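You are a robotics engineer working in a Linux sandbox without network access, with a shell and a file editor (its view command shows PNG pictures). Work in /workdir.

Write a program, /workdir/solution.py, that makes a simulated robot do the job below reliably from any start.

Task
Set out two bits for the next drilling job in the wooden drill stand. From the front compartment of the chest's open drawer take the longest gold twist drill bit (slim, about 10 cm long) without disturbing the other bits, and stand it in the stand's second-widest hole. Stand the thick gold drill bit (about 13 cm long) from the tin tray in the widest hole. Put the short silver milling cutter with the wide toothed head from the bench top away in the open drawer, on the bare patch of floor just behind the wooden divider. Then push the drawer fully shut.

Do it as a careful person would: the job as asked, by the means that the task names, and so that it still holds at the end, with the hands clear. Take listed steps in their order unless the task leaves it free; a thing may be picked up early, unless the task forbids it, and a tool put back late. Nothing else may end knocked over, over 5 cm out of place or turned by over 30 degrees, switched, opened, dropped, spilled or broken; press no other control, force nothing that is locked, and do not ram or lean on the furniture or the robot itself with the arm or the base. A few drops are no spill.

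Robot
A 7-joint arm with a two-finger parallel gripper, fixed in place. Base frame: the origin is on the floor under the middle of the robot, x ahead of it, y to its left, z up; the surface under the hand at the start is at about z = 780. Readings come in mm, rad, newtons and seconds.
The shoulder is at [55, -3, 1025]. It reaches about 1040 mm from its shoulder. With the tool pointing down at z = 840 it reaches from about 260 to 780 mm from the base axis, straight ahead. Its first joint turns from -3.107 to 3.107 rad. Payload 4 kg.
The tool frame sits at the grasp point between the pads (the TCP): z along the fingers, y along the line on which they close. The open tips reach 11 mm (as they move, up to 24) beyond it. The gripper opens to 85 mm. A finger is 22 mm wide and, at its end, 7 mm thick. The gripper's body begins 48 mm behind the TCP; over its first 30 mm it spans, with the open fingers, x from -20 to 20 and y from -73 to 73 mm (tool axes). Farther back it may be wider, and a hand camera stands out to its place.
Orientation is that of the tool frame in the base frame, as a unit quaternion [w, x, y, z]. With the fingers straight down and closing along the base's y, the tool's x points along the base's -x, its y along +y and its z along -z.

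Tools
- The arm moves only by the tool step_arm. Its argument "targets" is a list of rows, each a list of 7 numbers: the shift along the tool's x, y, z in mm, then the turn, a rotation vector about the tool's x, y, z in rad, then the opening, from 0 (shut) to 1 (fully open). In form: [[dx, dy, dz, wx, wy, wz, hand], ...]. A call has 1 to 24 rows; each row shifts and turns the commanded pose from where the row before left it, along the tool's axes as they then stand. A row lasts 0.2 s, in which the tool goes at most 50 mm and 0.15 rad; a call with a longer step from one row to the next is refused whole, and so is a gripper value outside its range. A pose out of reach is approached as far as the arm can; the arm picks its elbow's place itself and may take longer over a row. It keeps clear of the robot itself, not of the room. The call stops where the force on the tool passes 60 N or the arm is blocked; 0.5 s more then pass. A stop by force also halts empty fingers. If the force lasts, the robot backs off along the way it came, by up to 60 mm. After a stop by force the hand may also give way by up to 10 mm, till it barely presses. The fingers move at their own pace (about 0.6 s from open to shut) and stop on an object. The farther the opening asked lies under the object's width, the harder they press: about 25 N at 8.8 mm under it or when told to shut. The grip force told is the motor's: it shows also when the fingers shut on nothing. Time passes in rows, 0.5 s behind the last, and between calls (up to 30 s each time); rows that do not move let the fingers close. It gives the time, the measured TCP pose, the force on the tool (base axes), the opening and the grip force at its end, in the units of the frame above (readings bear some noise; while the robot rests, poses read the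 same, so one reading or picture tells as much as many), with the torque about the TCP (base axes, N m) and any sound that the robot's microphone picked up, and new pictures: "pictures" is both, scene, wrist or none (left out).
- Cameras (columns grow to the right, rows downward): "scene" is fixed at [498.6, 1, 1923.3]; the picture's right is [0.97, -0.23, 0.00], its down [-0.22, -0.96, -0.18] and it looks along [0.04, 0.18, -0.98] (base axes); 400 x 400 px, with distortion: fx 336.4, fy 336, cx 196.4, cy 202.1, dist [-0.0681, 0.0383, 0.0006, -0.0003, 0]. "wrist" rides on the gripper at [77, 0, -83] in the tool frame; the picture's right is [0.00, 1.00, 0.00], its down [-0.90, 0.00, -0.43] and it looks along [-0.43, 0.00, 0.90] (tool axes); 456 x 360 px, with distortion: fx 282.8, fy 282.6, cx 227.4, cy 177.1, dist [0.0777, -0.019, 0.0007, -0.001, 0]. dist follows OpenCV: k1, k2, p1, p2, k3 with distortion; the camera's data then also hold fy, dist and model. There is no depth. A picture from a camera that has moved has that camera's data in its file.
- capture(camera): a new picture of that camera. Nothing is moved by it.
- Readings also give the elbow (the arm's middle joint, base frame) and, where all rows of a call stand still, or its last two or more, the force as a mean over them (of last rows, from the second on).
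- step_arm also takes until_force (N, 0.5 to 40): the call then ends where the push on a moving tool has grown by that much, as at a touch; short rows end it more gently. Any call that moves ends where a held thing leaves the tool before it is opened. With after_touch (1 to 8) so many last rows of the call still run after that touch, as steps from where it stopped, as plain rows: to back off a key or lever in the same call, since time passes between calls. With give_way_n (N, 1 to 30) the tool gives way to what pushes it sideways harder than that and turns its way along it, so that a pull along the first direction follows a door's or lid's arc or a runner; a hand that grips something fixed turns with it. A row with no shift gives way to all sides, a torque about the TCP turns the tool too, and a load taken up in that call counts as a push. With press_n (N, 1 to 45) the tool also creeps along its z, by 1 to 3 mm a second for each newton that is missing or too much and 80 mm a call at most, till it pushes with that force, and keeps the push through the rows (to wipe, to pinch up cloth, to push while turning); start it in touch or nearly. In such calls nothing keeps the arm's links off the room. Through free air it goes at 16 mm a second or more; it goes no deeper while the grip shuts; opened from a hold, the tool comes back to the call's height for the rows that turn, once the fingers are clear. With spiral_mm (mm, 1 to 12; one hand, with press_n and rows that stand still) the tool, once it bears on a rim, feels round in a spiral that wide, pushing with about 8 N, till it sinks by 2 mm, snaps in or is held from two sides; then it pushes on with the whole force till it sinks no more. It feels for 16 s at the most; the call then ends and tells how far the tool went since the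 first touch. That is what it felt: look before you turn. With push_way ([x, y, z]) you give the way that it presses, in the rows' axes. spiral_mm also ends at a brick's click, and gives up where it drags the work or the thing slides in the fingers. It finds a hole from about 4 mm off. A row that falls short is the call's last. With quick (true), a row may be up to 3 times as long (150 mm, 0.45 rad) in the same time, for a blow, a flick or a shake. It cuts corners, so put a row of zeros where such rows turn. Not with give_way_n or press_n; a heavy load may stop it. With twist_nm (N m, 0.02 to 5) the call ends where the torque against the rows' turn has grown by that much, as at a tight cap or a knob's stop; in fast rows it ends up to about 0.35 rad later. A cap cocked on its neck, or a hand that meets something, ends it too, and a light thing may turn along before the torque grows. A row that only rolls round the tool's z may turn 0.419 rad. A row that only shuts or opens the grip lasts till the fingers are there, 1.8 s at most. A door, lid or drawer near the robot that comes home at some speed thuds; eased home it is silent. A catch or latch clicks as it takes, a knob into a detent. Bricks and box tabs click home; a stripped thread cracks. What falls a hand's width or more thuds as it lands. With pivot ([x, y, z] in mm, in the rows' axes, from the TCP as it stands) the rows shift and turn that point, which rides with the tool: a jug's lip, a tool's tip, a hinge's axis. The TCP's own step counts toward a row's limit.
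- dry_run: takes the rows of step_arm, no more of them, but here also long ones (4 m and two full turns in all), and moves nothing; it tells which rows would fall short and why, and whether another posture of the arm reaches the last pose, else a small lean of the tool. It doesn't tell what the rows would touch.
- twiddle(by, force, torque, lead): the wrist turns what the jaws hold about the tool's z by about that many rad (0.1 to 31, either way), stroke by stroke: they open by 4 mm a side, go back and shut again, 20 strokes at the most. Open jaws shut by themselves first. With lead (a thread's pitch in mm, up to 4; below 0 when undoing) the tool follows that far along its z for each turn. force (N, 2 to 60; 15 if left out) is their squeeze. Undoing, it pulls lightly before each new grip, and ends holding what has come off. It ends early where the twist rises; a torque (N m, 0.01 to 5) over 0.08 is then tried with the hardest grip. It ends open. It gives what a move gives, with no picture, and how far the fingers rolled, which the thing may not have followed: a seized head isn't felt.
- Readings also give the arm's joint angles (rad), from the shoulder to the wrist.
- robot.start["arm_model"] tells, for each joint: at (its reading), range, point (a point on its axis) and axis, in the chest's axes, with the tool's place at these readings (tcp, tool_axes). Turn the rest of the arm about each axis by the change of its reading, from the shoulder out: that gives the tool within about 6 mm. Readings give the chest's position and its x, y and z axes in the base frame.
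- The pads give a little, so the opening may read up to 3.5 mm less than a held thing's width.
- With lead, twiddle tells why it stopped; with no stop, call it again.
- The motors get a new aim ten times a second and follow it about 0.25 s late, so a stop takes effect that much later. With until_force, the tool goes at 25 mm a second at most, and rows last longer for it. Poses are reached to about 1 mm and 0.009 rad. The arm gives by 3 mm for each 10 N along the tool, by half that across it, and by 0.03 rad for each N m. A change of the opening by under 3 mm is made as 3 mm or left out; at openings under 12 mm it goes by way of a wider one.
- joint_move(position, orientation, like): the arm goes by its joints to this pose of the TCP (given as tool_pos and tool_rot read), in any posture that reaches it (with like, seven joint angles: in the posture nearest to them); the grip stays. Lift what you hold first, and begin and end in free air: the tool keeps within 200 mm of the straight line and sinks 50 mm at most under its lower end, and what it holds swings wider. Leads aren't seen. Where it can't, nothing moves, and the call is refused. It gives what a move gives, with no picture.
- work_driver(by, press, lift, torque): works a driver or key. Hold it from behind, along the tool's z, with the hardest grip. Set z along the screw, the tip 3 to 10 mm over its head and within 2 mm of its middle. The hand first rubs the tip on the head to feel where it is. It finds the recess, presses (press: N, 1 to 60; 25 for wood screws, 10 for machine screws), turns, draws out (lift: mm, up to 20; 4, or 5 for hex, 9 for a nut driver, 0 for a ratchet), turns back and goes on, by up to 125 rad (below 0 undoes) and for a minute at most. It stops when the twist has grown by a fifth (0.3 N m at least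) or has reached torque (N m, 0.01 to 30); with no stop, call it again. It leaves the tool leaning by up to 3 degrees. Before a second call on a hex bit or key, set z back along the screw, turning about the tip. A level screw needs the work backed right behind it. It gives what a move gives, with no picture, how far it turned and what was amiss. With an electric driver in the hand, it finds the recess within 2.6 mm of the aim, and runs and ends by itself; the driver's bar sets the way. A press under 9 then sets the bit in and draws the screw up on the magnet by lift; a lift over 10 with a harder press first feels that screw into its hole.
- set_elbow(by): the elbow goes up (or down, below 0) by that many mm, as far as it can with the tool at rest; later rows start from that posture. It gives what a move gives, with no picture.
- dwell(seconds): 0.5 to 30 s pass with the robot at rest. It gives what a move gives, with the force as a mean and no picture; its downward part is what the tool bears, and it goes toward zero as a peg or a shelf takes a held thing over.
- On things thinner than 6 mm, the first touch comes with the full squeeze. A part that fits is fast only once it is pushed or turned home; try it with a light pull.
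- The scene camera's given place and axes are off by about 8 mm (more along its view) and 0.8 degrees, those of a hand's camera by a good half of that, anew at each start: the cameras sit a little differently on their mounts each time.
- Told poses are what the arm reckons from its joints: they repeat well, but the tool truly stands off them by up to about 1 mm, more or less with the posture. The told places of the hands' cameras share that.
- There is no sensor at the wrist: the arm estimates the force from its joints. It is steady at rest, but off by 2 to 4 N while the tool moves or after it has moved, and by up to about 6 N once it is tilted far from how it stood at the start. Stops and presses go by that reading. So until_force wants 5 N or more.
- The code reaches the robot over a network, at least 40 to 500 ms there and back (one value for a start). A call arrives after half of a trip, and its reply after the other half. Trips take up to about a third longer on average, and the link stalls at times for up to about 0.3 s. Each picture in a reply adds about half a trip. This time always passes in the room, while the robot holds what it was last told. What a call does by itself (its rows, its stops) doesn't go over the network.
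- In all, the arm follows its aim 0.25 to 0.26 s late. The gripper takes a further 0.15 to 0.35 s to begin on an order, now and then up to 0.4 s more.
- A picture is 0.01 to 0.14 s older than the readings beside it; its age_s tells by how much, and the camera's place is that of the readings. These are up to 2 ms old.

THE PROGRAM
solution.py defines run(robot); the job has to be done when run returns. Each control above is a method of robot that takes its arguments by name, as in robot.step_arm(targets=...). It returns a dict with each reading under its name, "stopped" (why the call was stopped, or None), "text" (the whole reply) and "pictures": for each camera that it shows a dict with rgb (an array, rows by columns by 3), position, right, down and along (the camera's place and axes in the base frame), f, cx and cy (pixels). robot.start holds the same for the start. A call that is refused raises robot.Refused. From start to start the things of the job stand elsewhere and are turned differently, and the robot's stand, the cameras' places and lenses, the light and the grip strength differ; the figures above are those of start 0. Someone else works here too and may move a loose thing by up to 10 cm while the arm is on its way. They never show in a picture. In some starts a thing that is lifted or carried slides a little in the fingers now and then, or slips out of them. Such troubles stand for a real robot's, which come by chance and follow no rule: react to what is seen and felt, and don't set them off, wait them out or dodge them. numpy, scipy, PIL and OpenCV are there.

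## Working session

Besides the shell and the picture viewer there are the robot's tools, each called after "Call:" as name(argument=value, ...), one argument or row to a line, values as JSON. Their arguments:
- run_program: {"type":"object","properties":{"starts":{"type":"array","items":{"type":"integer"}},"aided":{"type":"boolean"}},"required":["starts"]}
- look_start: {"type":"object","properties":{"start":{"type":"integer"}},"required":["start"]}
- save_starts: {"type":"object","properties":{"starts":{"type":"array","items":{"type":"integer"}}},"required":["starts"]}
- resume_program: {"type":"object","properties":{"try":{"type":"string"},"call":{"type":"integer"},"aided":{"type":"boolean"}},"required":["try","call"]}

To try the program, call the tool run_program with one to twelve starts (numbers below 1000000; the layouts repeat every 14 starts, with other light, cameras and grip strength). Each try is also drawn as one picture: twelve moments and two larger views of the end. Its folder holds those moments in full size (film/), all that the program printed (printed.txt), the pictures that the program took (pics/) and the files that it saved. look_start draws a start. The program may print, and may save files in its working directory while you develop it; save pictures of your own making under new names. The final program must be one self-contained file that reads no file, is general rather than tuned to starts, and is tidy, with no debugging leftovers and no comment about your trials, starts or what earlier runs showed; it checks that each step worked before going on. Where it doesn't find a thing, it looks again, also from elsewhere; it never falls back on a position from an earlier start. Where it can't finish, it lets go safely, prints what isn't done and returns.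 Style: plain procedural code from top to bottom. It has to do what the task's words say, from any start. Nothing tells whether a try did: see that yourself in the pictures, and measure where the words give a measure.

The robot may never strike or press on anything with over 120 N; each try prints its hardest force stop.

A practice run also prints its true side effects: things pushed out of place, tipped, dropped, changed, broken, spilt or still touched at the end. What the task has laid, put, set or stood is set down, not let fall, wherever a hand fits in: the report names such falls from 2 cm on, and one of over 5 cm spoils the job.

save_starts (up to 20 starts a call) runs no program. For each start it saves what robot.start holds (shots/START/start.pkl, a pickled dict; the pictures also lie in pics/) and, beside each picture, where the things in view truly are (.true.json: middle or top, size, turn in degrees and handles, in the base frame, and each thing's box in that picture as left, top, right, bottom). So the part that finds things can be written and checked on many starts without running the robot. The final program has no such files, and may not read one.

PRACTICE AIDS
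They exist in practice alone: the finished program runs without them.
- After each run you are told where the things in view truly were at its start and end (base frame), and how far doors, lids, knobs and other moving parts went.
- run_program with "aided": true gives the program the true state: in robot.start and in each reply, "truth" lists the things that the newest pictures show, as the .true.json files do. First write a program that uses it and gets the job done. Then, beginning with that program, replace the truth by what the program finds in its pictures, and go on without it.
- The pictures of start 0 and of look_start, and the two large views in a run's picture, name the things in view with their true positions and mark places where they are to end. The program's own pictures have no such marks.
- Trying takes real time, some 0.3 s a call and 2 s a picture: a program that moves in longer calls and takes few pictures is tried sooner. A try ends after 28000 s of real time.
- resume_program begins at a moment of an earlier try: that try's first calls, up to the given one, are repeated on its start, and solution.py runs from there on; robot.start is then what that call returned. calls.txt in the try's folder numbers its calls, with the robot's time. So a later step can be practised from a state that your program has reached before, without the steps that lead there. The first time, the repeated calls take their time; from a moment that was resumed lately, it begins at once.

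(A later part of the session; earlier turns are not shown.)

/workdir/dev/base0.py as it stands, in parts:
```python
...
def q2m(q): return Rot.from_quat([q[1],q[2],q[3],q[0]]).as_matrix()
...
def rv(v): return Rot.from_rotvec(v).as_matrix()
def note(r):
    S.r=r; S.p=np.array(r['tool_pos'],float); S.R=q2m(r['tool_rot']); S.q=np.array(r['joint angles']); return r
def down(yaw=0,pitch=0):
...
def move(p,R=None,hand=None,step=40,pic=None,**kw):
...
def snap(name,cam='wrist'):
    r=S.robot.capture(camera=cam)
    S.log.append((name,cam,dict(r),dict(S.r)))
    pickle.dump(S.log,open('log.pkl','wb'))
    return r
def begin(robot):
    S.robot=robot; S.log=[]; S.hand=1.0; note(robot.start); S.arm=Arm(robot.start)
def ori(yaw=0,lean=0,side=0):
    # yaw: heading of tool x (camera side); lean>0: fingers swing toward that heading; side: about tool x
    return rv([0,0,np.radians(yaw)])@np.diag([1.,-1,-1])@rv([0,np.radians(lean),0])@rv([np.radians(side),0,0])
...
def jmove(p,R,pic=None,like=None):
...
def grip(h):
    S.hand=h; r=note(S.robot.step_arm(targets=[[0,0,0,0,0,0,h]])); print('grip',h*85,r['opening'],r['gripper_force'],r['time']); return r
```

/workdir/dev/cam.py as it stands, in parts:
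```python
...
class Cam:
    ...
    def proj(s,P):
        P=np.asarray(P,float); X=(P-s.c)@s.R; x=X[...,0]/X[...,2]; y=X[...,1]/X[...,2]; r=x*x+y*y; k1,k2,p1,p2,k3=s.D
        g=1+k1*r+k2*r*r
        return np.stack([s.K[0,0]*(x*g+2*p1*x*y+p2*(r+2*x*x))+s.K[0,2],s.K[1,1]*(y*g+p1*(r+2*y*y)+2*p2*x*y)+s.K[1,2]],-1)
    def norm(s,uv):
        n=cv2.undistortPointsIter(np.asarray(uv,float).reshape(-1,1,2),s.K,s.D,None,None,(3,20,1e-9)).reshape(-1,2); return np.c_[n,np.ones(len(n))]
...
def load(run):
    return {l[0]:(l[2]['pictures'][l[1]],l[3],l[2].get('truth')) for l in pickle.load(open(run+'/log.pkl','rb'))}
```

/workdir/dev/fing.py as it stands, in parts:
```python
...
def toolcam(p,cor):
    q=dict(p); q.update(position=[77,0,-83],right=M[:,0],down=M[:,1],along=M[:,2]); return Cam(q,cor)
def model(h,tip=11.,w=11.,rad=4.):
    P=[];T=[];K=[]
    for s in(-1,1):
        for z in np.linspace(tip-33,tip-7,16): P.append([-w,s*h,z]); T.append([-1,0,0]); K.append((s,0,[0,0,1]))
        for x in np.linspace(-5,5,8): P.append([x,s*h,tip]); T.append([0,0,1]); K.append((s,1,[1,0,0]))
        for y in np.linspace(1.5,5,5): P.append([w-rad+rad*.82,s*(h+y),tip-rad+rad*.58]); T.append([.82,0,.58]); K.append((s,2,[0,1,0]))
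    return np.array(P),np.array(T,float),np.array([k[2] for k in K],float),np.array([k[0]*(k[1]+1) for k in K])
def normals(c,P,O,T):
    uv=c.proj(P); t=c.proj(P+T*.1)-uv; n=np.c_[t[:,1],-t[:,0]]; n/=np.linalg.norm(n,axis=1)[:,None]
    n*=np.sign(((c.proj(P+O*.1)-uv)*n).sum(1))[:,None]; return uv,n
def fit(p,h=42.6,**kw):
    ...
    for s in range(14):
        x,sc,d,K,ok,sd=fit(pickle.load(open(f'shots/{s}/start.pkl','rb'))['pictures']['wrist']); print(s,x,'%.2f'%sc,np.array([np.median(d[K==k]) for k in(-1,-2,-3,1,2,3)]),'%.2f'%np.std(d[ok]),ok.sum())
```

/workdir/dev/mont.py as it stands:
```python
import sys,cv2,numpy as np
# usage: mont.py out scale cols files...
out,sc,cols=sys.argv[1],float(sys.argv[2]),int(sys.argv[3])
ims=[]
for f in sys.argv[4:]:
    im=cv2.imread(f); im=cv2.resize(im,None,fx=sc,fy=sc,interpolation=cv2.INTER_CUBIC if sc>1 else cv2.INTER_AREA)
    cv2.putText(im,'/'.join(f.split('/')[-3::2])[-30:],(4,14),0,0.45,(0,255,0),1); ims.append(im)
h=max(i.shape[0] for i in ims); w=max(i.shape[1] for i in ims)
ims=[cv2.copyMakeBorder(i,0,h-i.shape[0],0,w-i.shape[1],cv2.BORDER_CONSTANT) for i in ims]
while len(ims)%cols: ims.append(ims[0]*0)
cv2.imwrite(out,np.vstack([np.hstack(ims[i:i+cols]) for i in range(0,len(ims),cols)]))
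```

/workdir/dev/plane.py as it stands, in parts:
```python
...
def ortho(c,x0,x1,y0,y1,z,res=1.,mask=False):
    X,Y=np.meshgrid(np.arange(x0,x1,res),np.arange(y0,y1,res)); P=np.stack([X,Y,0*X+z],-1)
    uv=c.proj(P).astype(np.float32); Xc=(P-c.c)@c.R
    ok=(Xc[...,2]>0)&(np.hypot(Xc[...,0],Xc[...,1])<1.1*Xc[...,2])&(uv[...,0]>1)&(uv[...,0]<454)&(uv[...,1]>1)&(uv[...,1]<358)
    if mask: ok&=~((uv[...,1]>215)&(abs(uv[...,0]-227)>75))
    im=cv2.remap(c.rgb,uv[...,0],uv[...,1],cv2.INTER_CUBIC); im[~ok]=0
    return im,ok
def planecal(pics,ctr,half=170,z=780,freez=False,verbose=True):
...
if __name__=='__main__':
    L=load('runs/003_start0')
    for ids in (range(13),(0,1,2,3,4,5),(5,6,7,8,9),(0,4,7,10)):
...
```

```bash
cd /workdir
cat > /tmp/t.py <<'E'
import sys; sys.path.insert(0,'/workdir/dev')
from plane import *
for s in(0,5,9,11):
    L=load(f'runs/004_start{s}'); print('start',s)
    x=planecal([L[n][0] for n in L if n[:3] in('cal','yaw')],(340,200),freez=1,half=200)
    planecal([L[n][0] for n in L if n[:3] in('cal',)],(340,200),freez=0,half=200)
    planecal([L[n][0] for n in ('cal2','cal4','yaw0','yaw1')],(340,200),freez=0,half=200)
    for n in('cal1','cal5'):
        y,sc,d,K,ok,sd=fit(L[n][0]); print('   fingers',y,'%.2f'%sc)
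E
time python3 /tmp/t.py; python3 dev/mont.py /tmp/a.png 0.85 5 $(ls runs/004_start5/pics/*wrist.png | sed -n '2,11p;13p;16p;19,30p' | head -15)
```

```text
start 0
n 4944 cor [-2.65  1.75 -1.63 -0.02 -0.02 -0.02  6.25] med 0.20 sd [0.04 0.04 1.66 0.01 0.01 0.01 1.66]
n 2996 cor [-25.17 -20.13   4.74   0.    -0.01  -0.01   0.  ] med 0.15 sd [1.43 1.58 0.04 0.01 0.01 0.01 0.  ]
n 639 cor [-2.3   2.24  4.57  0.07 -0.08 -0.14  0.  ] med 0.26 sd [0.12 0.19 0.09 0.04 0.02 0.01 0.  ]
   fingers [-2.18  3.13  4.14  1.09  0.07 -0.01] 0.43
   fingers [-2.1   3.18  4.18  1.11  0.03 -0.  ] 0.44
start 5
n 5803 cor [-0.83  1.13 -7.77  0.14  0.   -0.35 13.44] med 0.12 sd [0.03 0.03 0.96 0.01 0.01 0.   0.96]
n 3713 cor [  5.69 -12.01   5.53   0.18  -0.01  -0.37   0.  ] med 0.12 sd [0.96 0.93 0.03 0.01 0.01 0.   0.  ]
n 817 cor [-0.14  0.6   5.39  0.07 -0.11 -0.4   0.  ] med 0.10 sd [0.08 0.11 0.05 0.02 0.01 0.01 0.  ]
   fingers [-0.29  2.71  4.41  1.06  0.02 -0.34] 0.44
   fingers [-0.1   2.53  4.52  0.96 -0.06 -0.31] 0.44
start 9
n 5075 cor [ 4.31 -2.35  0.46  0.25 -0.43  0.53 -1.53] med 0.14 sd [0.04 0.04 1.01 0.01 0.01 0.   1.02]
n 3149 cor [  1.11 -12.83  -1.1    0.27  -0.42   0.54   0.  ] med 0.14 sd [1.43 1.72 0.03 0.01 0.01 0.   0.  ]
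n 712 cor [ 4.71 -2.66 -0.84  0.2  -0.51  0.52 -0.  ] med 0.14 sd [0.09 0.13 0.06 0.02 0.02 0.01 0.  ]
   fingers [ 3.7  -0.05 -1.24  1.33 -0.24  0.44] 0.42
   fingers [ 3.61  0.06 -1.26  1.39 -0.2   0.44] 0.41
start 11
n 5737 cor [-3.6  -5.35 -9.17 -0.64  0.05  0.12  6.77] med 0.12 sd [0.03 0.04 1.11 0.01 0.01 0.   1.11]
n 3443 cor [12.96  6.81 -2.23 -0.63  0.05  0.15  0.  ] med 0.13 sd [1.97 1.72 0.04 0.01 0.01 0.01 0.  ]
n 851 cor [-3.22 -5.12 -2.68 -0.59 -0.03  0.04 -0.  ] med 0.11 sd [0.08 0.13 0.05 0.02 0.01 0.01 0.  ]
   fingers [-2.67 -4.46 -2.62 -0.08 -0.17  0.07] 0.30
   fingers [-2.59 -4.24 -2.59 -0.01 -0.21  0.14] 0.32
real	0m37.807s
user	0m41.125s
sys	0m0.988s
```

View /tmp/a.png

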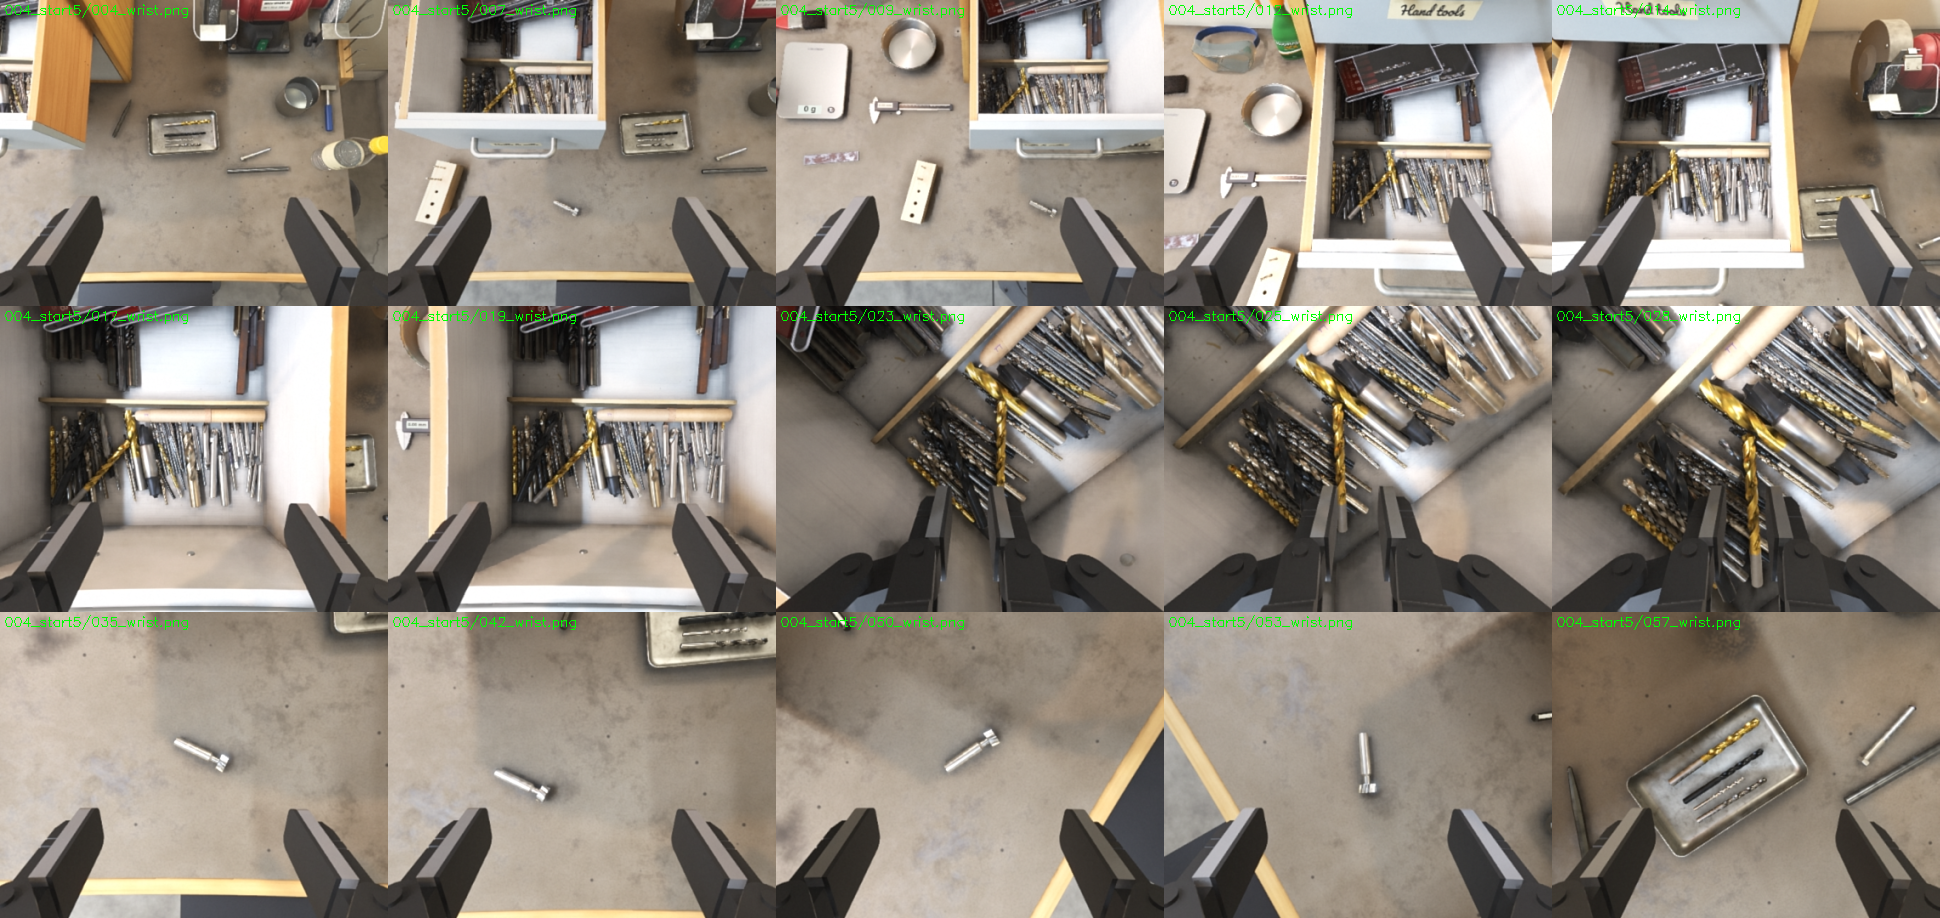

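```bash
cd /workdir; cat > /tmp/t.py <<'E'
import sys; sys.path.insert(0,'/workdir/dev')
from plane import *
C={}
for s in(0,5,9,11):
    L=load(f'runs/004_start{s}')
    x=planecal([L[n][0] for n in L if n[:3] in('cal','yaw')],(340,200),freez=0,half=200); C[s]=x[:6]
    p=dict(L['cal1'][0]); p['rgb']=np.median([L[n][0]['rgb'] for n in L if n[:3] in('cal','yaw')],0).astype(np.uint8)
    g=gaussian_filter(cv2.cvtColor(p['rgb'],cv2.COLOR_RGB2GRAY).astype(float),0.7)
    P,O,T,K=model(42.6); c=toolcam(p,x); uv,n=normals(c,P,O,T); ss=np.arange(-4,4,.05)
    G=map_coordinates(g,(uv[:,None]+(ss[:,None]+.5)*n[:,None])[...,::-1].transpose(2,0,1),order=3)-map_coordinates(g,(uv[:,None]+(ss[:,None]-.5)*n[:,None])[...,::-1].transpose(2,0,1),order=3)
    d=ss[G.argmax(1)]
    print('  ',*[np.round([d[K==k][:4].mean(),d[K==k][-4:].mean()],2) for k in(-1,1,-2,2,-3,3)], L['cal1'][1]['opening'])
pickle.dump(C,open('dev/cor.pkl','wb'))
E
time python3 /tmp/t.py
```

```text
n 4949 cor [-2.63  1.69  4.64 -0.01 -0.02 -0.03  0.  ] med 0.20 sd [0.04 0.04 0.03 0.01 0.01 0.   0.  ]
   [-1.5  -1.38] [2.2  1.55] [-1.71 -1.83] [1.31 1.37] [-2.26 -2.24] [-1.93 -1.8 ] 85.2
n 5810 cor [-0.73  0.96  5.55  0.13 -0.01 -0.37  0.  ] med 0.13 sd [0.03 0.03 0.02 0.01 0.01 0.   0.  ]
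   [-1.44 -1.19] [1.46 1.04] [-0.34 -0.38] [2.02 2.11] [-0.94 -0.85] [-0.73 -0.55] 84.8
n 5078 cor [ 4.29 -2.32 -1.07  0.26 -0.43  0.54 -0.  ] med 0.15 sd [0.03 0.04 0.03 0.01 0.01 0.   0.  ]
   [-0.73 -0.69] [-0.98 -0.86] [-0.    0.01] [-0.45 -0.4 ] [-0.13 -0.04] [-1.19 -1.1 ] 85.1
n 5738 cor [-3.63 -5.25 -2.41 -0.61  0.05  0.13  0.  ] med 0.13 sd [0.03 0.03 0.02 0.01 0.01 0.   0.  ]
   [-1.69 -1.38] [-0.24  0.47] [-1.15 -1.16] [0.69 0.79] [-0.86 -0.78] [-1.13 -0.99] 85.1
real	0m20.083s
user	0m21.687s
sys	0m0.368s
```

```bash
cd /workdir; cat > dev/cal.py <<'E'
import sys; sys.path.insert(0,'/workdir/dev')
from plane import *
import os
def fingpos(p,x,h=42.6):
    g=gaussian_filter(cv2.cvtColor(p['rgb'],cv2.COLOR_RGB2GRAY).astype(float),0.7); x=x[:6].copy()
    P,O,T,K=model(h); P[abs(K)==3]-=O[abs(K)==3]*.4; c=toolcam(p,x)
    for rng in(4,2):
        uv,n=normals(c.set(x),P,O,T); s=np.arange(-rng,rng+.01,.05)
        G=map_coordinates(g,(uv[:,None]+(s[:,None]+.5)*n[:,None])[...,::-1].transpose(2,0,1),order=3)-map_coordinates(g,(uv[:,None]+(s[:,None]-.5)*n[:,None])[...,::-1].transpose(2,0,1),order=3)
        e=uv+n*s[G.argmax(1)][:,None]
        r=least_squares(lambda t:((c.set(np.r_[t,x[3:]]).proj(P)-e)*n).sum(1)/.3,x[:3],loss='soft_l1'); x[:3]=r.x
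    print('fing',x,[round(float(np.median(r.fun[K==k])*.3),2) for k in(-1,1,-2,2,-3,3)])
    return x
if __name__=='__main__':
    C=pickle.load(open('dev/cor.pkl','rb'))
    for s in C:
        L=load(f'runs/004_start{s}'); p=dict(L['cal1'][0]); p['rgb']=np.median([L[n][0]['rgb'] for n in L if n[:3] in('cal','yaw')],0).astype(np.uint8)
        print(C[s]); C[s]=fingpos(p,C[s],L['cal1'][1]['opening']*0+42.6)
    pickle.dump(C,open('dev/cor2.pkl','wb'))
E
python3 dev/cal.py; cat > /tmp/t.py <<'E'
import sys; sys.path.insert(0,'/workdir/dev')
from cal import *
C=pickle.load(open('dev/cor2.pkl','rb'))
L=load('runs/003_start0'); L4=load('runs/004_start0')
cams=[Cam(L[n][0],C[0]) for n in L if n[:2] in('sv','dr')]+[Cam(L4[n][0],C[0]) for n in L4 if n[:2] in('sv','dr')]
def tomo(mk,ar,br,ts):
    A,B=np.meshgrid(ar,br); acc=np.zeros(A.shape); 
    for c in cams:
        g=cv2.GaussianBlur(c.rgb.astype(np.float32),(0,0),.7); gx=cv2.Sobel(g,-1,1,0); gy=cv2.Sobel(g,-1,0,1)
        S=0;N=0
        for t in ts:
            P=mk(A,B,t); uv=c.proj(P).astype(np.float32); tt=c.proj(mk(A,B,t+1))-uv; tt/=np.linalg.norm(tt,axis=-1)[...,None]
            X=(P-c.c)@c.R; ok=(X[...,2]>0)&(abs(X[...,0])<.8*X[...,2])&(abs(X[...,1])<.6*X[...,2])
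            v=cv2.remap(gx,uv[...,0],uv[...,1],1)*tt[...,1:]-cv2.remap(gy,uv[...,0],uv[...,1],1)*tt[...,:1]
            S=S+np.clip(v,-60,60)*ok[...,None]
        acc+=np.linalg.norm(S/len(ts),axis=-1)**2
    im=cv2.applyColorMap((255*(acc/acc.max())**1.).astype(np.uint8),cv2.COLORMAP_INFERNO); im=cv2.resize(im,None,fx=2,fy=2)
    for a in ar[ar%20==0]: u=int(abs(a-ar[0])*4); cv2.line(im,(u,0),(u,2000),(90,90,90)); cv2.putText(im,str(int(a)),(u,10),0,.4,(0,255,0))
    for b in br[br%20==0]: v=int(abs(b-br[0])*4); cv2.line(im,(0,v),(2000,v),(90,90,90)); cv2.putText(im,str(int(b)),(0,v),0,.4,(0,255,0))
    from scipy.ndimage import maximum_filter
    pk=np.argwhere((acc==maximum_filter(acc,9))&(acc>.3*acc.max())); print(sorted([(float(ar[j]),float(br[i]),round(float(acc[i,j]/acc.max()),2)) for i,j in pk],key=lambda t:-t[2])[:16])
    return im
a=tomo(lambda A,B,t:np.stack([0*A+t,A,B],-1),np.arange(40,360,.5),np.arange(1160,1080,-.5),np.arange(520,660,12))
b=tomo(lambda A,B,t:np.stack([A,0*A+t,B],-1),np.arange(430,750,.5),np.arange(1160,960,-.5),np.arange(150,255,10))
cv2.imwrite('/tmp/a.png',np.vstack([a,b]))
E
time python3 /tmp/t.py
```

```text
[-2.63  1.69  4.64 -0.01 -0.02 -0.03]
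fing [-2.02  1.41  4.75 -0.01 -0.02 -0.03] [0.05, 0.07, -0.05, -0.08, 0.24, -0.16]
[-0.73  0.96  5.55  0.13 -0.01 -0.37]
fing [-0.26  1.3   4.92  0.13 -0.01 -0.37] [0.01, -0.0, 0.01, 0.02, -0.01, -0.26]
[ 4.29 -2.32 -1.07  0.26 -0.43  0.54]
fing [ 4.21 -1.81 -0.59  0.26 -0.43  0.54] [0.05, 0.01, -0.08, 0.01, -0.06, -0.11]
[-3.63 -5.25 -2.41 -0.61  0.05  0.13]
fing [-3.24 -4.93 -1.95 -0.61  0.05  0.13] [0.04, -0.03, -0.0, -0.14, 0.07, 0.02]
[(320.0, 1134.0, 1.0), (69.5, 1135.0, 0.91), (331.0, 1133.5, 0.72), (79.0, 1136.5, 0.68), (77.5, 1134.0, 0.66), (336.0, 1102.0, 0.66), (322.0, 1149.0, 0.65), (329.0, 1115.0, 0.6), (340.0, 1094.5, 0.6), (63.0, 1109.0, 0.59), (336.0, 1125.0, 0.56), (74.5, 1127.5, 0.53), (342.5, 1113.5, 0.53), (306.0, 1160.0, 0.51), (79.5, 1151.5, 0.49), (350.5, 1100.5, 0.49)]
[(629.5, 1028.0, 1.0), (629.5, 1027.5, 1.0), (630.0, 1027.5, 1.0), (630.0, 1027.0, 1.0), (630.5, 1027.0, 1.0), (630.0, 1026.5, 1.0), (630.5, 1026.5, 1.0), (631.0, 1026.5, 1.0), (630.0, 1026.0, 1.0), (630.5, 1026.0, 1.0), (631.0, 1026.0, 1.0), (630.0, 1025.5, 1.0), (630.5, 1025.5, 1.0), (631.0, 1025.5, 1.0), (630.0, 1025.0, 1.0), (630.5, 1025.0, 1.0)]
real	0m6.026s
user	0m6.442s
sys	0m0.308s
```

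View /tmp/a.png

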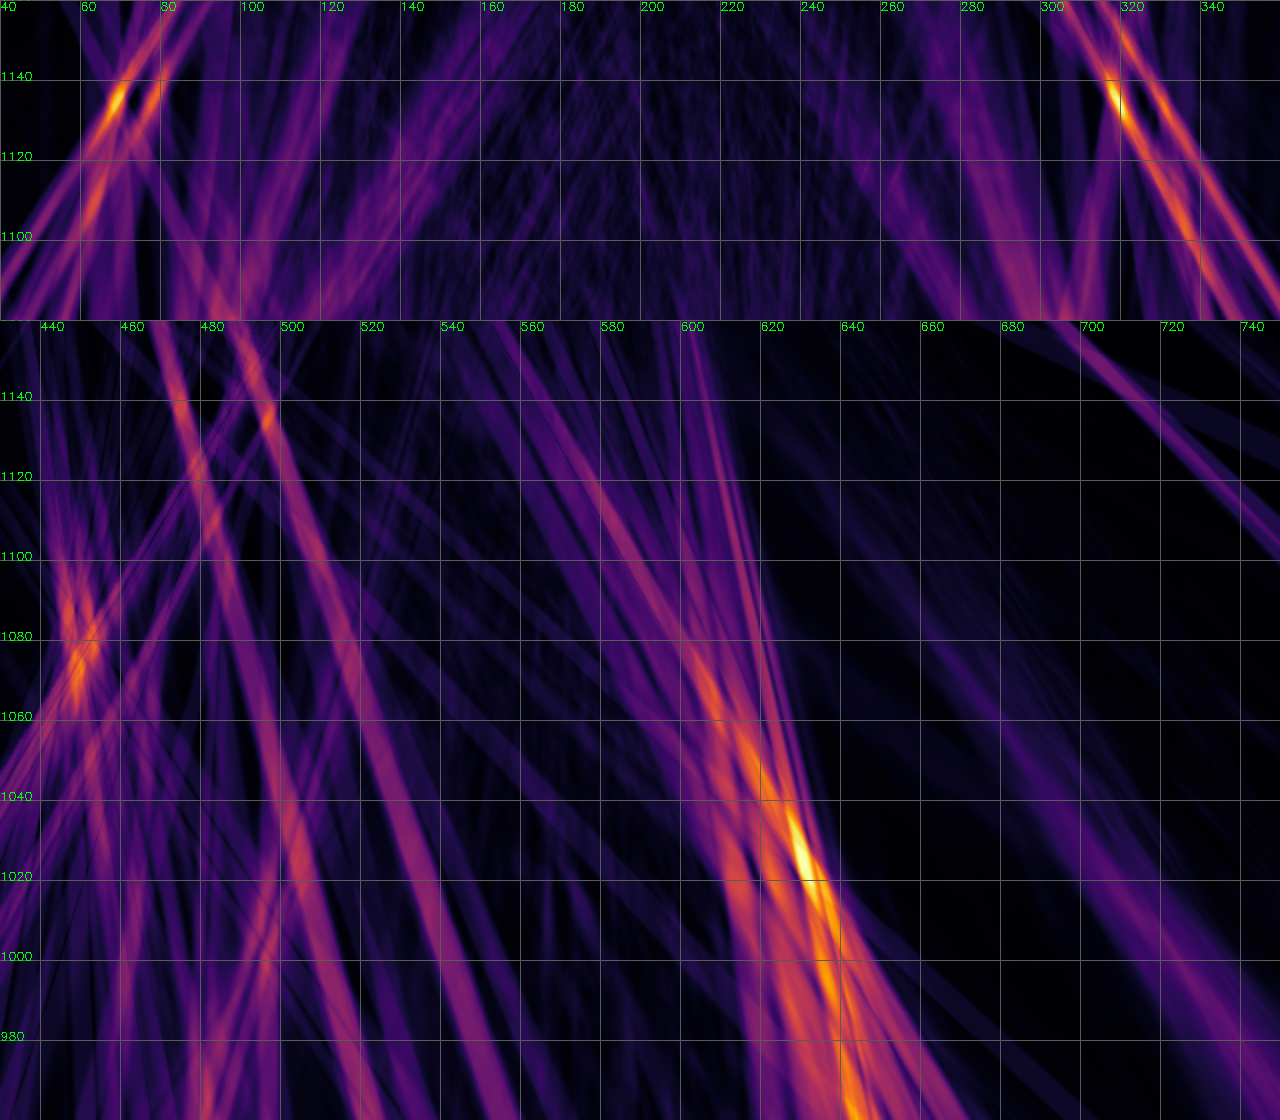

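```bash
cd /workdir; cat > /tmp/t.py <<'E'
import sys; sys.path.insert(0,'/workdir/dev')
from cal import *
L=load('runs/003_start0'); L4=load('runs/004_start0'); L2=load('runs/002_start0')
ims=[]
for p in (L['sv4'][0],L['sv1'][0],L2['c'][0],L4['dr0'][0]):
    im=cv2.resize(p['rgb'],None,fx=2,fy=2,interpolation=cv2.INTER_CUBIC); ims.append(im)
cv2.imwrite('/tmp/a.png',np.vstack([np.hstack(ims[:2]),np.hstack(ims[2:])])[...,::-1])
E
python3 /tmp/t.py
```

```text
(no output)
```

View /tmp/a.png

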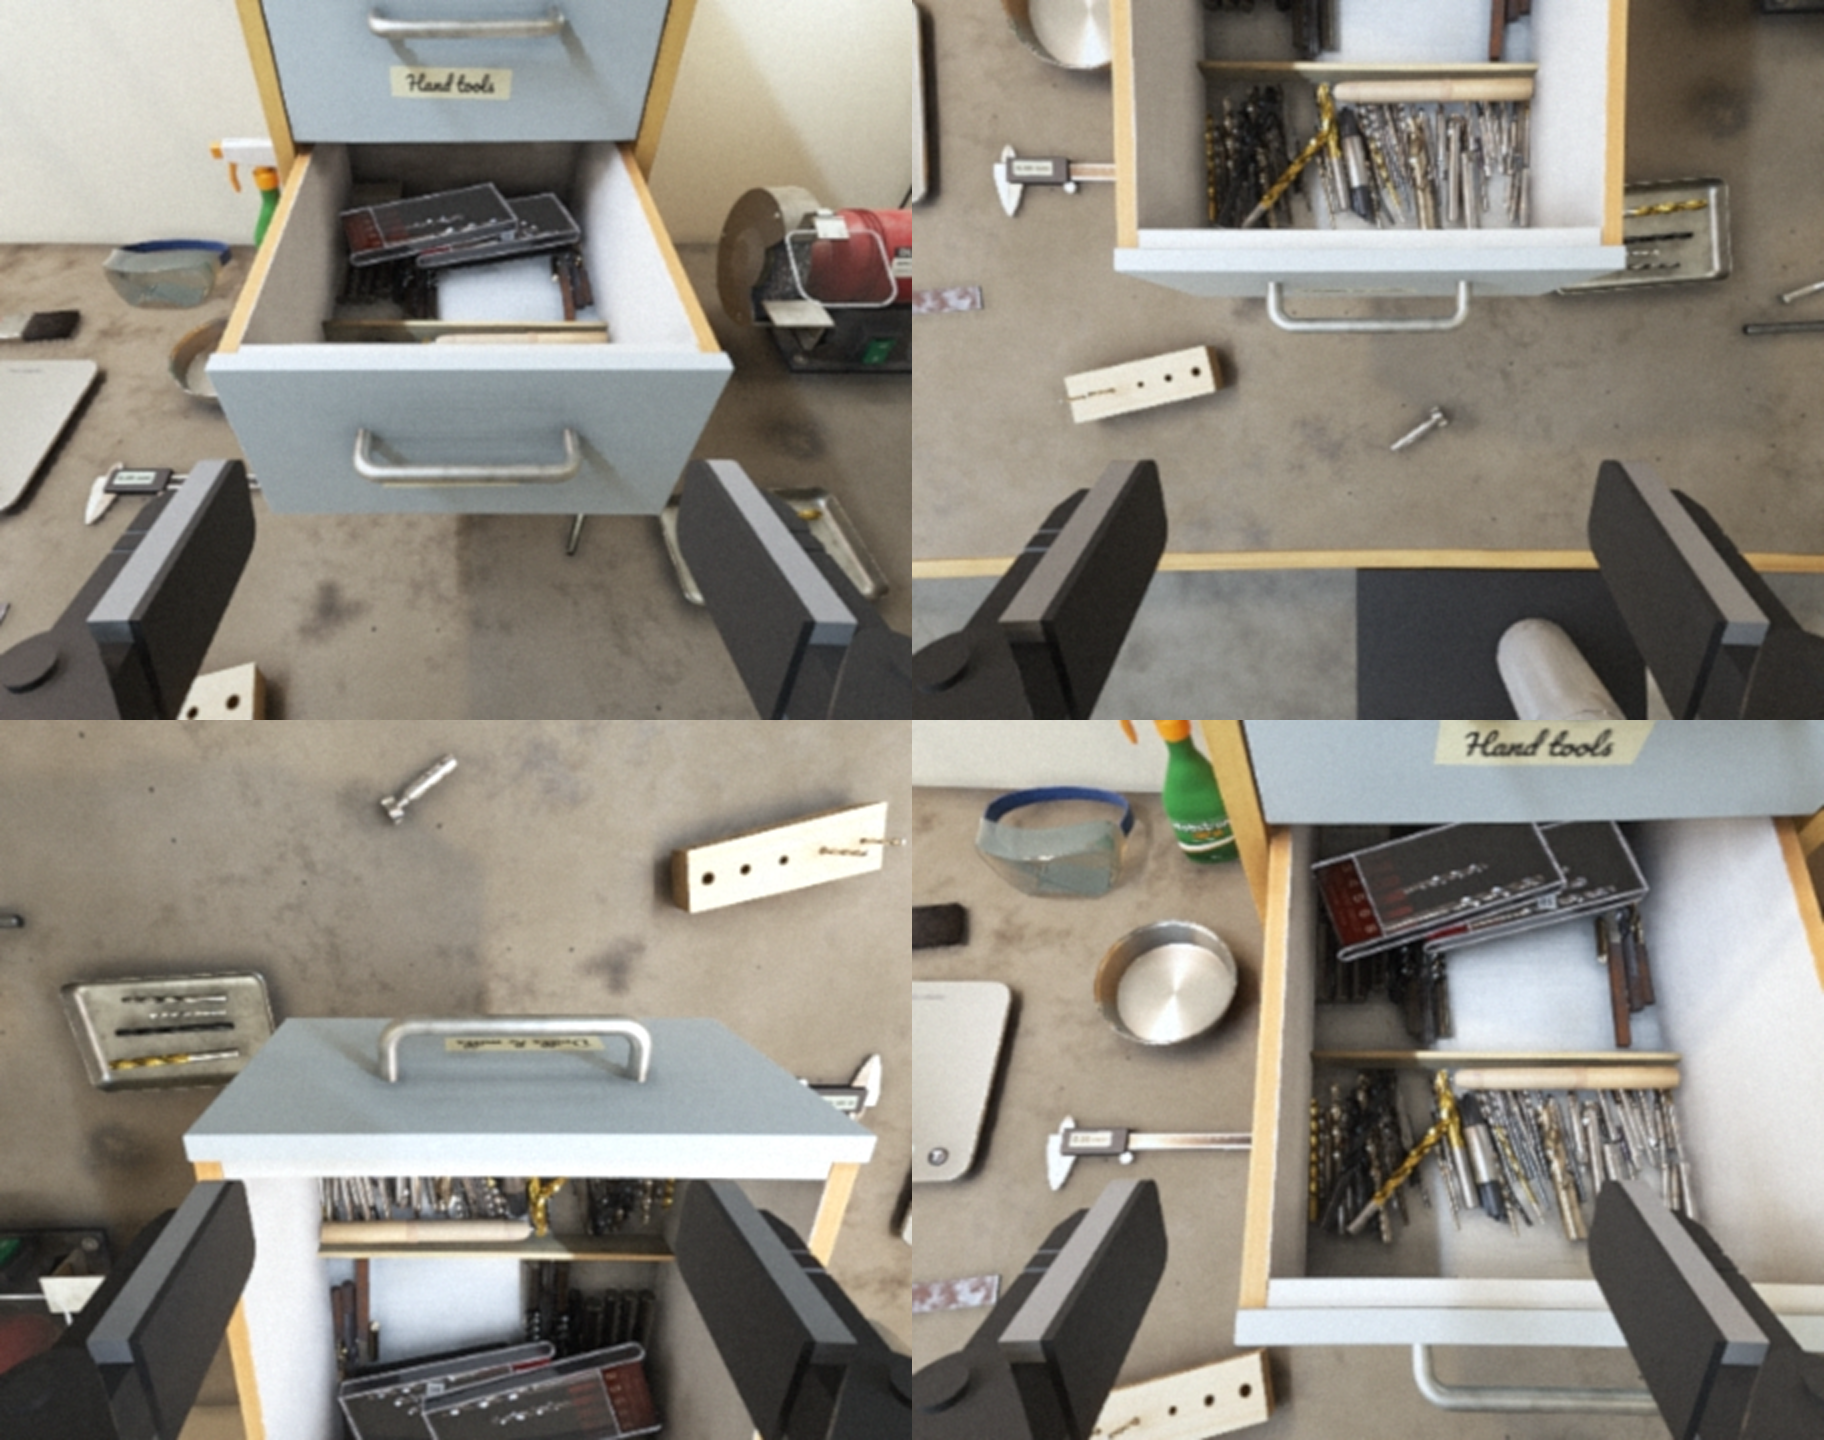

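```bash
cd /workdir; cat > /tmp/t.py <<'E'
import sys; sys.path.insert(0,'/workdir/dev')
from cal import *
C=pickle.load(open('dev/cor2.pkl','rb'))
L=load('runs/003_start0'); L4=load('runs/004_start0'); L2=load('runs/002_start0')
cs=[Cam(p,C[0]) for p in (L['sv4'][0],L['sv1'][0],L2['c'][0],L4['dr0'][0])]
def cv(*pts):
    cc=[cs[int(u>=912)+2*int(v>=720)] for u,v in pts]; uv=[np.array([u%912,v%720])/2-.25 for u,v in pts]; return cc,uv
def T(n,*pts): print(n,*tri(*cv(*pts)))
T('front top left',(206,369),(1114,269),(876,1136),(1234,1345))
T('panel back top left',(210,353),(1115,248),(872,1161),(1237,1307))
T('front top right',(734,369),(1627,270),(184,1136))
T('front bottom left',(1195,296),(715,1019))
T('front bottom right',(668,514),(1552,296),(283,1018))
T('inner left front',(241,345),(1138,229),(830,1178),(1269,1278))
T('upper drawer bottom left',(295,142),(1266,823))
T('divider right',(606,326),(1536,67),(318,1254),(1680,1056))
T('divider left',(326,324),(1203,65),(1313,1056))
T('label bl',(391,96),(1435,764)); T('label br',(511,100),(1638,764))
T('case corner',(356,264),(1342,958)); T('case corner2',(421,266),(1429,950),(551,1346)); T('case r',(580,230),(1648,888),(341,1384))
def onx(pt,x):
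    c,uv=cv(pt); d=c[0].ray(uv)[0]; return c[0].c+d*(x-c[0].c[0])/d[0]
print(onx((372,25),679),onx((565,25),679),onx((466,24),679),onx((378,18),707),onx((280,180),707),onx((645,180),707))
im,ok=ortho(Cam(L['dr3'][0],C[0]),490,730,70,330,1005,.4); im2,ok=ortho(Cam(L4['dr1'][0],C[0]),490,730,70,330,1005,.4)
for i in(im,im2):
  for x in range(500,730,50): cv2.line(i,(int((x-490)/.4),0),(int((x-490)/.4),700),(0,255,0)); cv2.putText(i,str(x),(int((x-490)/.4),12),0,.4,(0,255,0))
  for y in range(100,330,50): cv2.line(i,(0,int((y-70)/.4)),(700,int((y-70)/.4)),(0,255,0)); cv2.putText(i,str(y),(0,int((y-70)/.4)),0,.4,(0,255,0))
  cv2.rectangle(i,(int((638-490)/.4),int((130-70)/.4)),(int((706-490)/.4),int((214-70)/.4)),(255,0,0))
cv2.imwrite('/tmp/a.png',np.hstack([im,im2])[...,::-1])
sc=[Cam(pickle.load(open(f'shots/{s}/start.pkl','rb'))['pictures']['scene']) for s in(0,2,4)]
print('chest top front left',tri(sc,[np.array([413,122])/1.6,np.array([1381-1280,157])/1.6,np.array([718-640,793-640])/1.6]))
print('chest top front right',tri(sc,[np.array([477,318])/1.6,np.array([1519-1280,48])/1.6,np.array([873-640,700-640])/1.6]))
E
python3 /tmp/t.py
```

```text
front top left [ 475.16  329.73 1138.86] [1.2, 1.0, 1.0, 0.2]
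panel back top left [ 486.46  330.44 1138.53] [0.4, 0.5, 2.3, 2.2]
front top right [ 474.25   70.   1139.65] [0.6, 0.5, 1.5]
front bottom left [476.04 334.19 990.7 ] [0.3, 0.4]
front bottom right [473.92  64.95 998.48] [0.2, 2.7, 3.2]
inner left front [ 496.65  319.73 1134.7 ] [1.2, 0.4, 2.4, 1.5]
upper drawer bottom left [ 708.51  329.9  1145.11] [0.3, 0.4]
divider right [ 632.58   80.76 1022.84] [0.3, 0.9, 0.3, 1.2]
divider left [ 633.84  315.92 1023.94] [0.5, 0.3, 0.5]
label bl [ 704.99  251.92 1181.15] [0.2, 0.4]
label br [ 705.99  165.06 1177.97] [0.5, 0.9]
case corner [ 698.96  296.98 1037.39] [0.4, 0.5]
case corner2 [ 707.89  239.52 1030.01] [0.8, 1.3, 1.6]
case r [ 750.77   87.43 1033.66] [2.2, 2.7, 5.9]
[ 679.    257.04 1232.87] [ 679.    137.65 1232.21] [ 679.    198.86 1233.39] [ 707.    256.38 1228.93] [ 707.    347.89 1114.49] [ 707.     53.37 1113.25]
chest top front left (array([ 703.5 ,  334.58, 1309.34]), [0.4, 2.2, 2.3])
chest top front right (array([ 695.57,   65.14, 1324.13]), [6.8, 5.2, 4.7])
```

View /tmp/a.png

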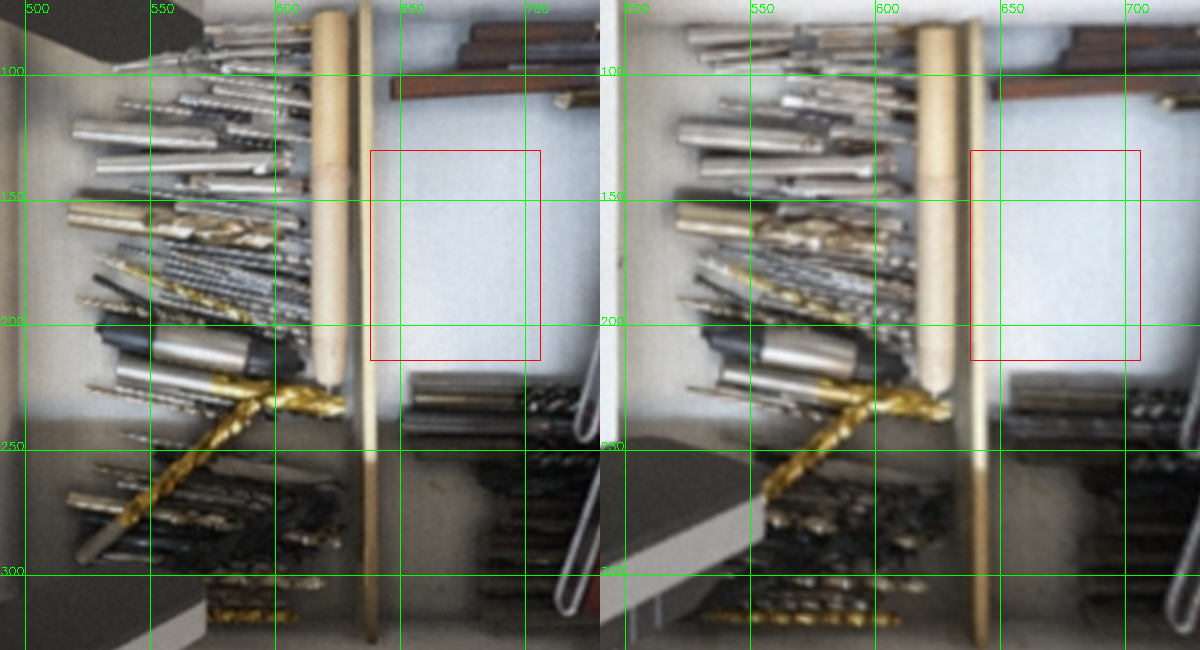

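```bash
cd /workdir
cat > dev/e1.py <<'E'
def run(robot):
    begin(robot)
    c=robot.start['pictures']['scene']; a=np.array(c['along']); o=np.array(c['position'])+a*380
    z=np.array([1.,0,0]); z-=a*(a@z); z/=np.linalg.norm(z); y=a; x=np.cross(y,z)
    R0=np.c_[x,y,z]
    if R0[2,0]<0: R0=R0@rv([0,0,np.pi])
    jmove([380,-100,1330],ori(0,35)); grip(0.2)
    for k,ang in enumerate((0,-90,0,90,45)):
        R=R0@rv([0,0,np.radians(ang)]); move(o+z*100,R); grip(0.2)
        if k!=2: snap('h%d'%k,'scene')
E
cat dev/kin.py dev/base0.py dev/e1.py > solution.py
```

```text
(no output)
```

Call:
run_program(
  starts=[5],
)

```text
start 5: the program ran to its end; ended at 19 s after 16 calls; force stops 0; side effects: none; picture: runs/005_start5/film.png
truly, at the start (base frame, mm): 6.8 mm twist drill bit middle [556.0, 311.0, 1015.0], turned -42.0 degrees; used 10 mm twist drill bit middle [584.0, -62.0, 789.0], turned -84.0 degrees; 10 mm hole of the drill stand top [338.0, 521.0, 790.0], turned 167.0 degrees; T-slot mill middle [355.0, 193.0, 788.0], turned -115.0 degrees; drill drawer middle [639.0, 250.0, 1051.0], slid to 232.0 (shut 0.0, open 285.0); corner rounding mill middle [568.0, 259.0, 1012.0], turned 11.0 degrees; wooden tube middle [618.0, 228.0, 1016.0], turned 34.0 degrees; 3 mm twist drill bit middle [555.0, 283.0, 1006.0], turned 11.0 degrees; end mill middle [580.0, 275.0, 1010.0], turned 10.0 degrees; used 6.5 mm twist drill bit middle [522.0, -50.0, 787.0], turned -88.0 degrees; left eye shield middle [754.0, -123.0, 995.0], turned to -0.0 degrees (shut 0.0, open 95.0); 4 mm twist drill bit middle [536.0, -40.0, 786.0], turned -87.0 degrees; used 8 mm twist drill bit middle [553.0, -56.0, 788.0], turned -86.0 degrees; 3.5 mm twist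 drill bit middle [566.0, 300.0, 1007.0], turned 11.0 degrees
truly, at the end (base frame, mm): 6.8 mm twist drill bit middle [556.0, 311.0, 1015.0], turned -42.0 degrees; used 10 mm twist drill bit middle [584.0, -62.0, 789.0], turned -84.0 degrees; 10 mm hole of the drill stand top [338.0, 521.0, 790.0], turned 167.0 degrees; T-slot mill middle [355.0, 193.0, 788.0], turned -115.0 degrees; drill drawer middle [639.0, 250.0, 1051.0], slid to 232.0 (shut 0.0, open 285.0); left eye shield middle [754.0, -123.0, 995.0], turned to -0.0 degrees (shut 0.0, open 95.0); ear defenders middle [900.0, 250.0, 1346.0], turned -75.0 degrees
truly, parts that move: drill drawer slides from 0 (shut) to 285 (open) mm: 232 at the start, 232 to 232 on the way, 232 at the end; left eye shield turns from 0 (shut) to 95 (open) degrees: -0 at the start, -0 to -0 on the way, -0 at the end
REFUSED it found no way there; nothing moved [-0.54 -0.25  0.05  1.32 -0.31  1.54  0.51] 3.3878700746949485e-13
grip 17.0 17.2 0.1 1.6
move t=4.0 err [-179.82   52.44 -126.31] [ 53.13  24.   -56.76] q [-3.03 -0.39 -1.76  1.11 -1.16  2.05 -3.06] F [0.4, -1.8, -1.1] open 16.8
grip 17.0 16.8 0.0 4.9
grip 17.0 17.2 0.0 9.0
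grip 17.0 17.2 0.0 13.5
grip 17.0 17.2 0.0 15.5
grip 17.0 17.2 0.1 18.1
```

```bash
cd /workdir; cat > /tmp/t.py <<'E'
import sys; sys.path.insert(0,'/workdir/dev')
from cam import *
from base0 import q2m
L=load('runs/005_start5'); out=[]
for n,(p,r,t) in L.items():
    c=Cam(p); R=q2m(r['tool_rot']); v=R.T@c.R[:,2]; u=np.cross(v,[0,0,1]); u/=np.linalg.norm(u); print(n,v,u,R.T@(c.c-r['tool_pos']),r['joint angles'])
    if n=='h0': continue
    xx,zz=np.meshgrid(np.arange(-130,130,.5),np.arange(-260,40,.5))
    uv=c.proj((xx[...,None]*u+zz[...,None]*[0,0,1])@R.T+r['tool_pos']).astype(np.float32)
    im=cv2.remap(c.rgb,uv[...,0],uv[...,1],cv2.INTER_CUBIC); im=(255*(im/255.)**0.6).astype(np.uint8)
    for x in range(-100,150,50): cv2.line(im,((x+130)*2,0),((x+130)*2,800),(255,0,0),1); cv2.putText(im,str(x),((x+130)*2,12),0,.5,(255,0,0))
    for z in range(-250,40,50): cv2.line(im,(0,(z+260)*2),(600,(z+260)*2),(255,0,0),1); cv2.putText(im,str(z),(0,(z+260)*2),0,.5,(255,0,0))
    out.append(im)
cv2.imwrite('/tmp/a.png',np.hstack(out)[...,::-1])
E
python3 /tmp/t.py
```

```text
h0 [ 0.53 -0.22  0.82] [-0.39 -0.92  0.  ] [-307.84  175.36 -406.88] [-3.032, -0.386, -1.754, 1.112, -1.157, 2.051, -3.063]
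h1 [ 1. -0.  0.] [-0. -1.  0.] [-379.09    1.74  -99.87] [-2.628, -0.36, -1.621, 1.461, -1.761, 1.065, -2.375]
h3 [ 0.7  -0.71 -0.01] [-0.71 -0.7   0.  ] [-268.15  273.54  -95.23] [-3.051, -0.138, -2.374, 1.496, -1.566, 0.756, -3.06]
h4 [ 0.7  -0.72 -0.01] [-0.72 -0.7   0.  ] [-265.74  276.12  -95.16] [-3.049, -0.138, -2.372, 1.496, -1.566, 0.759, -3.068]
```

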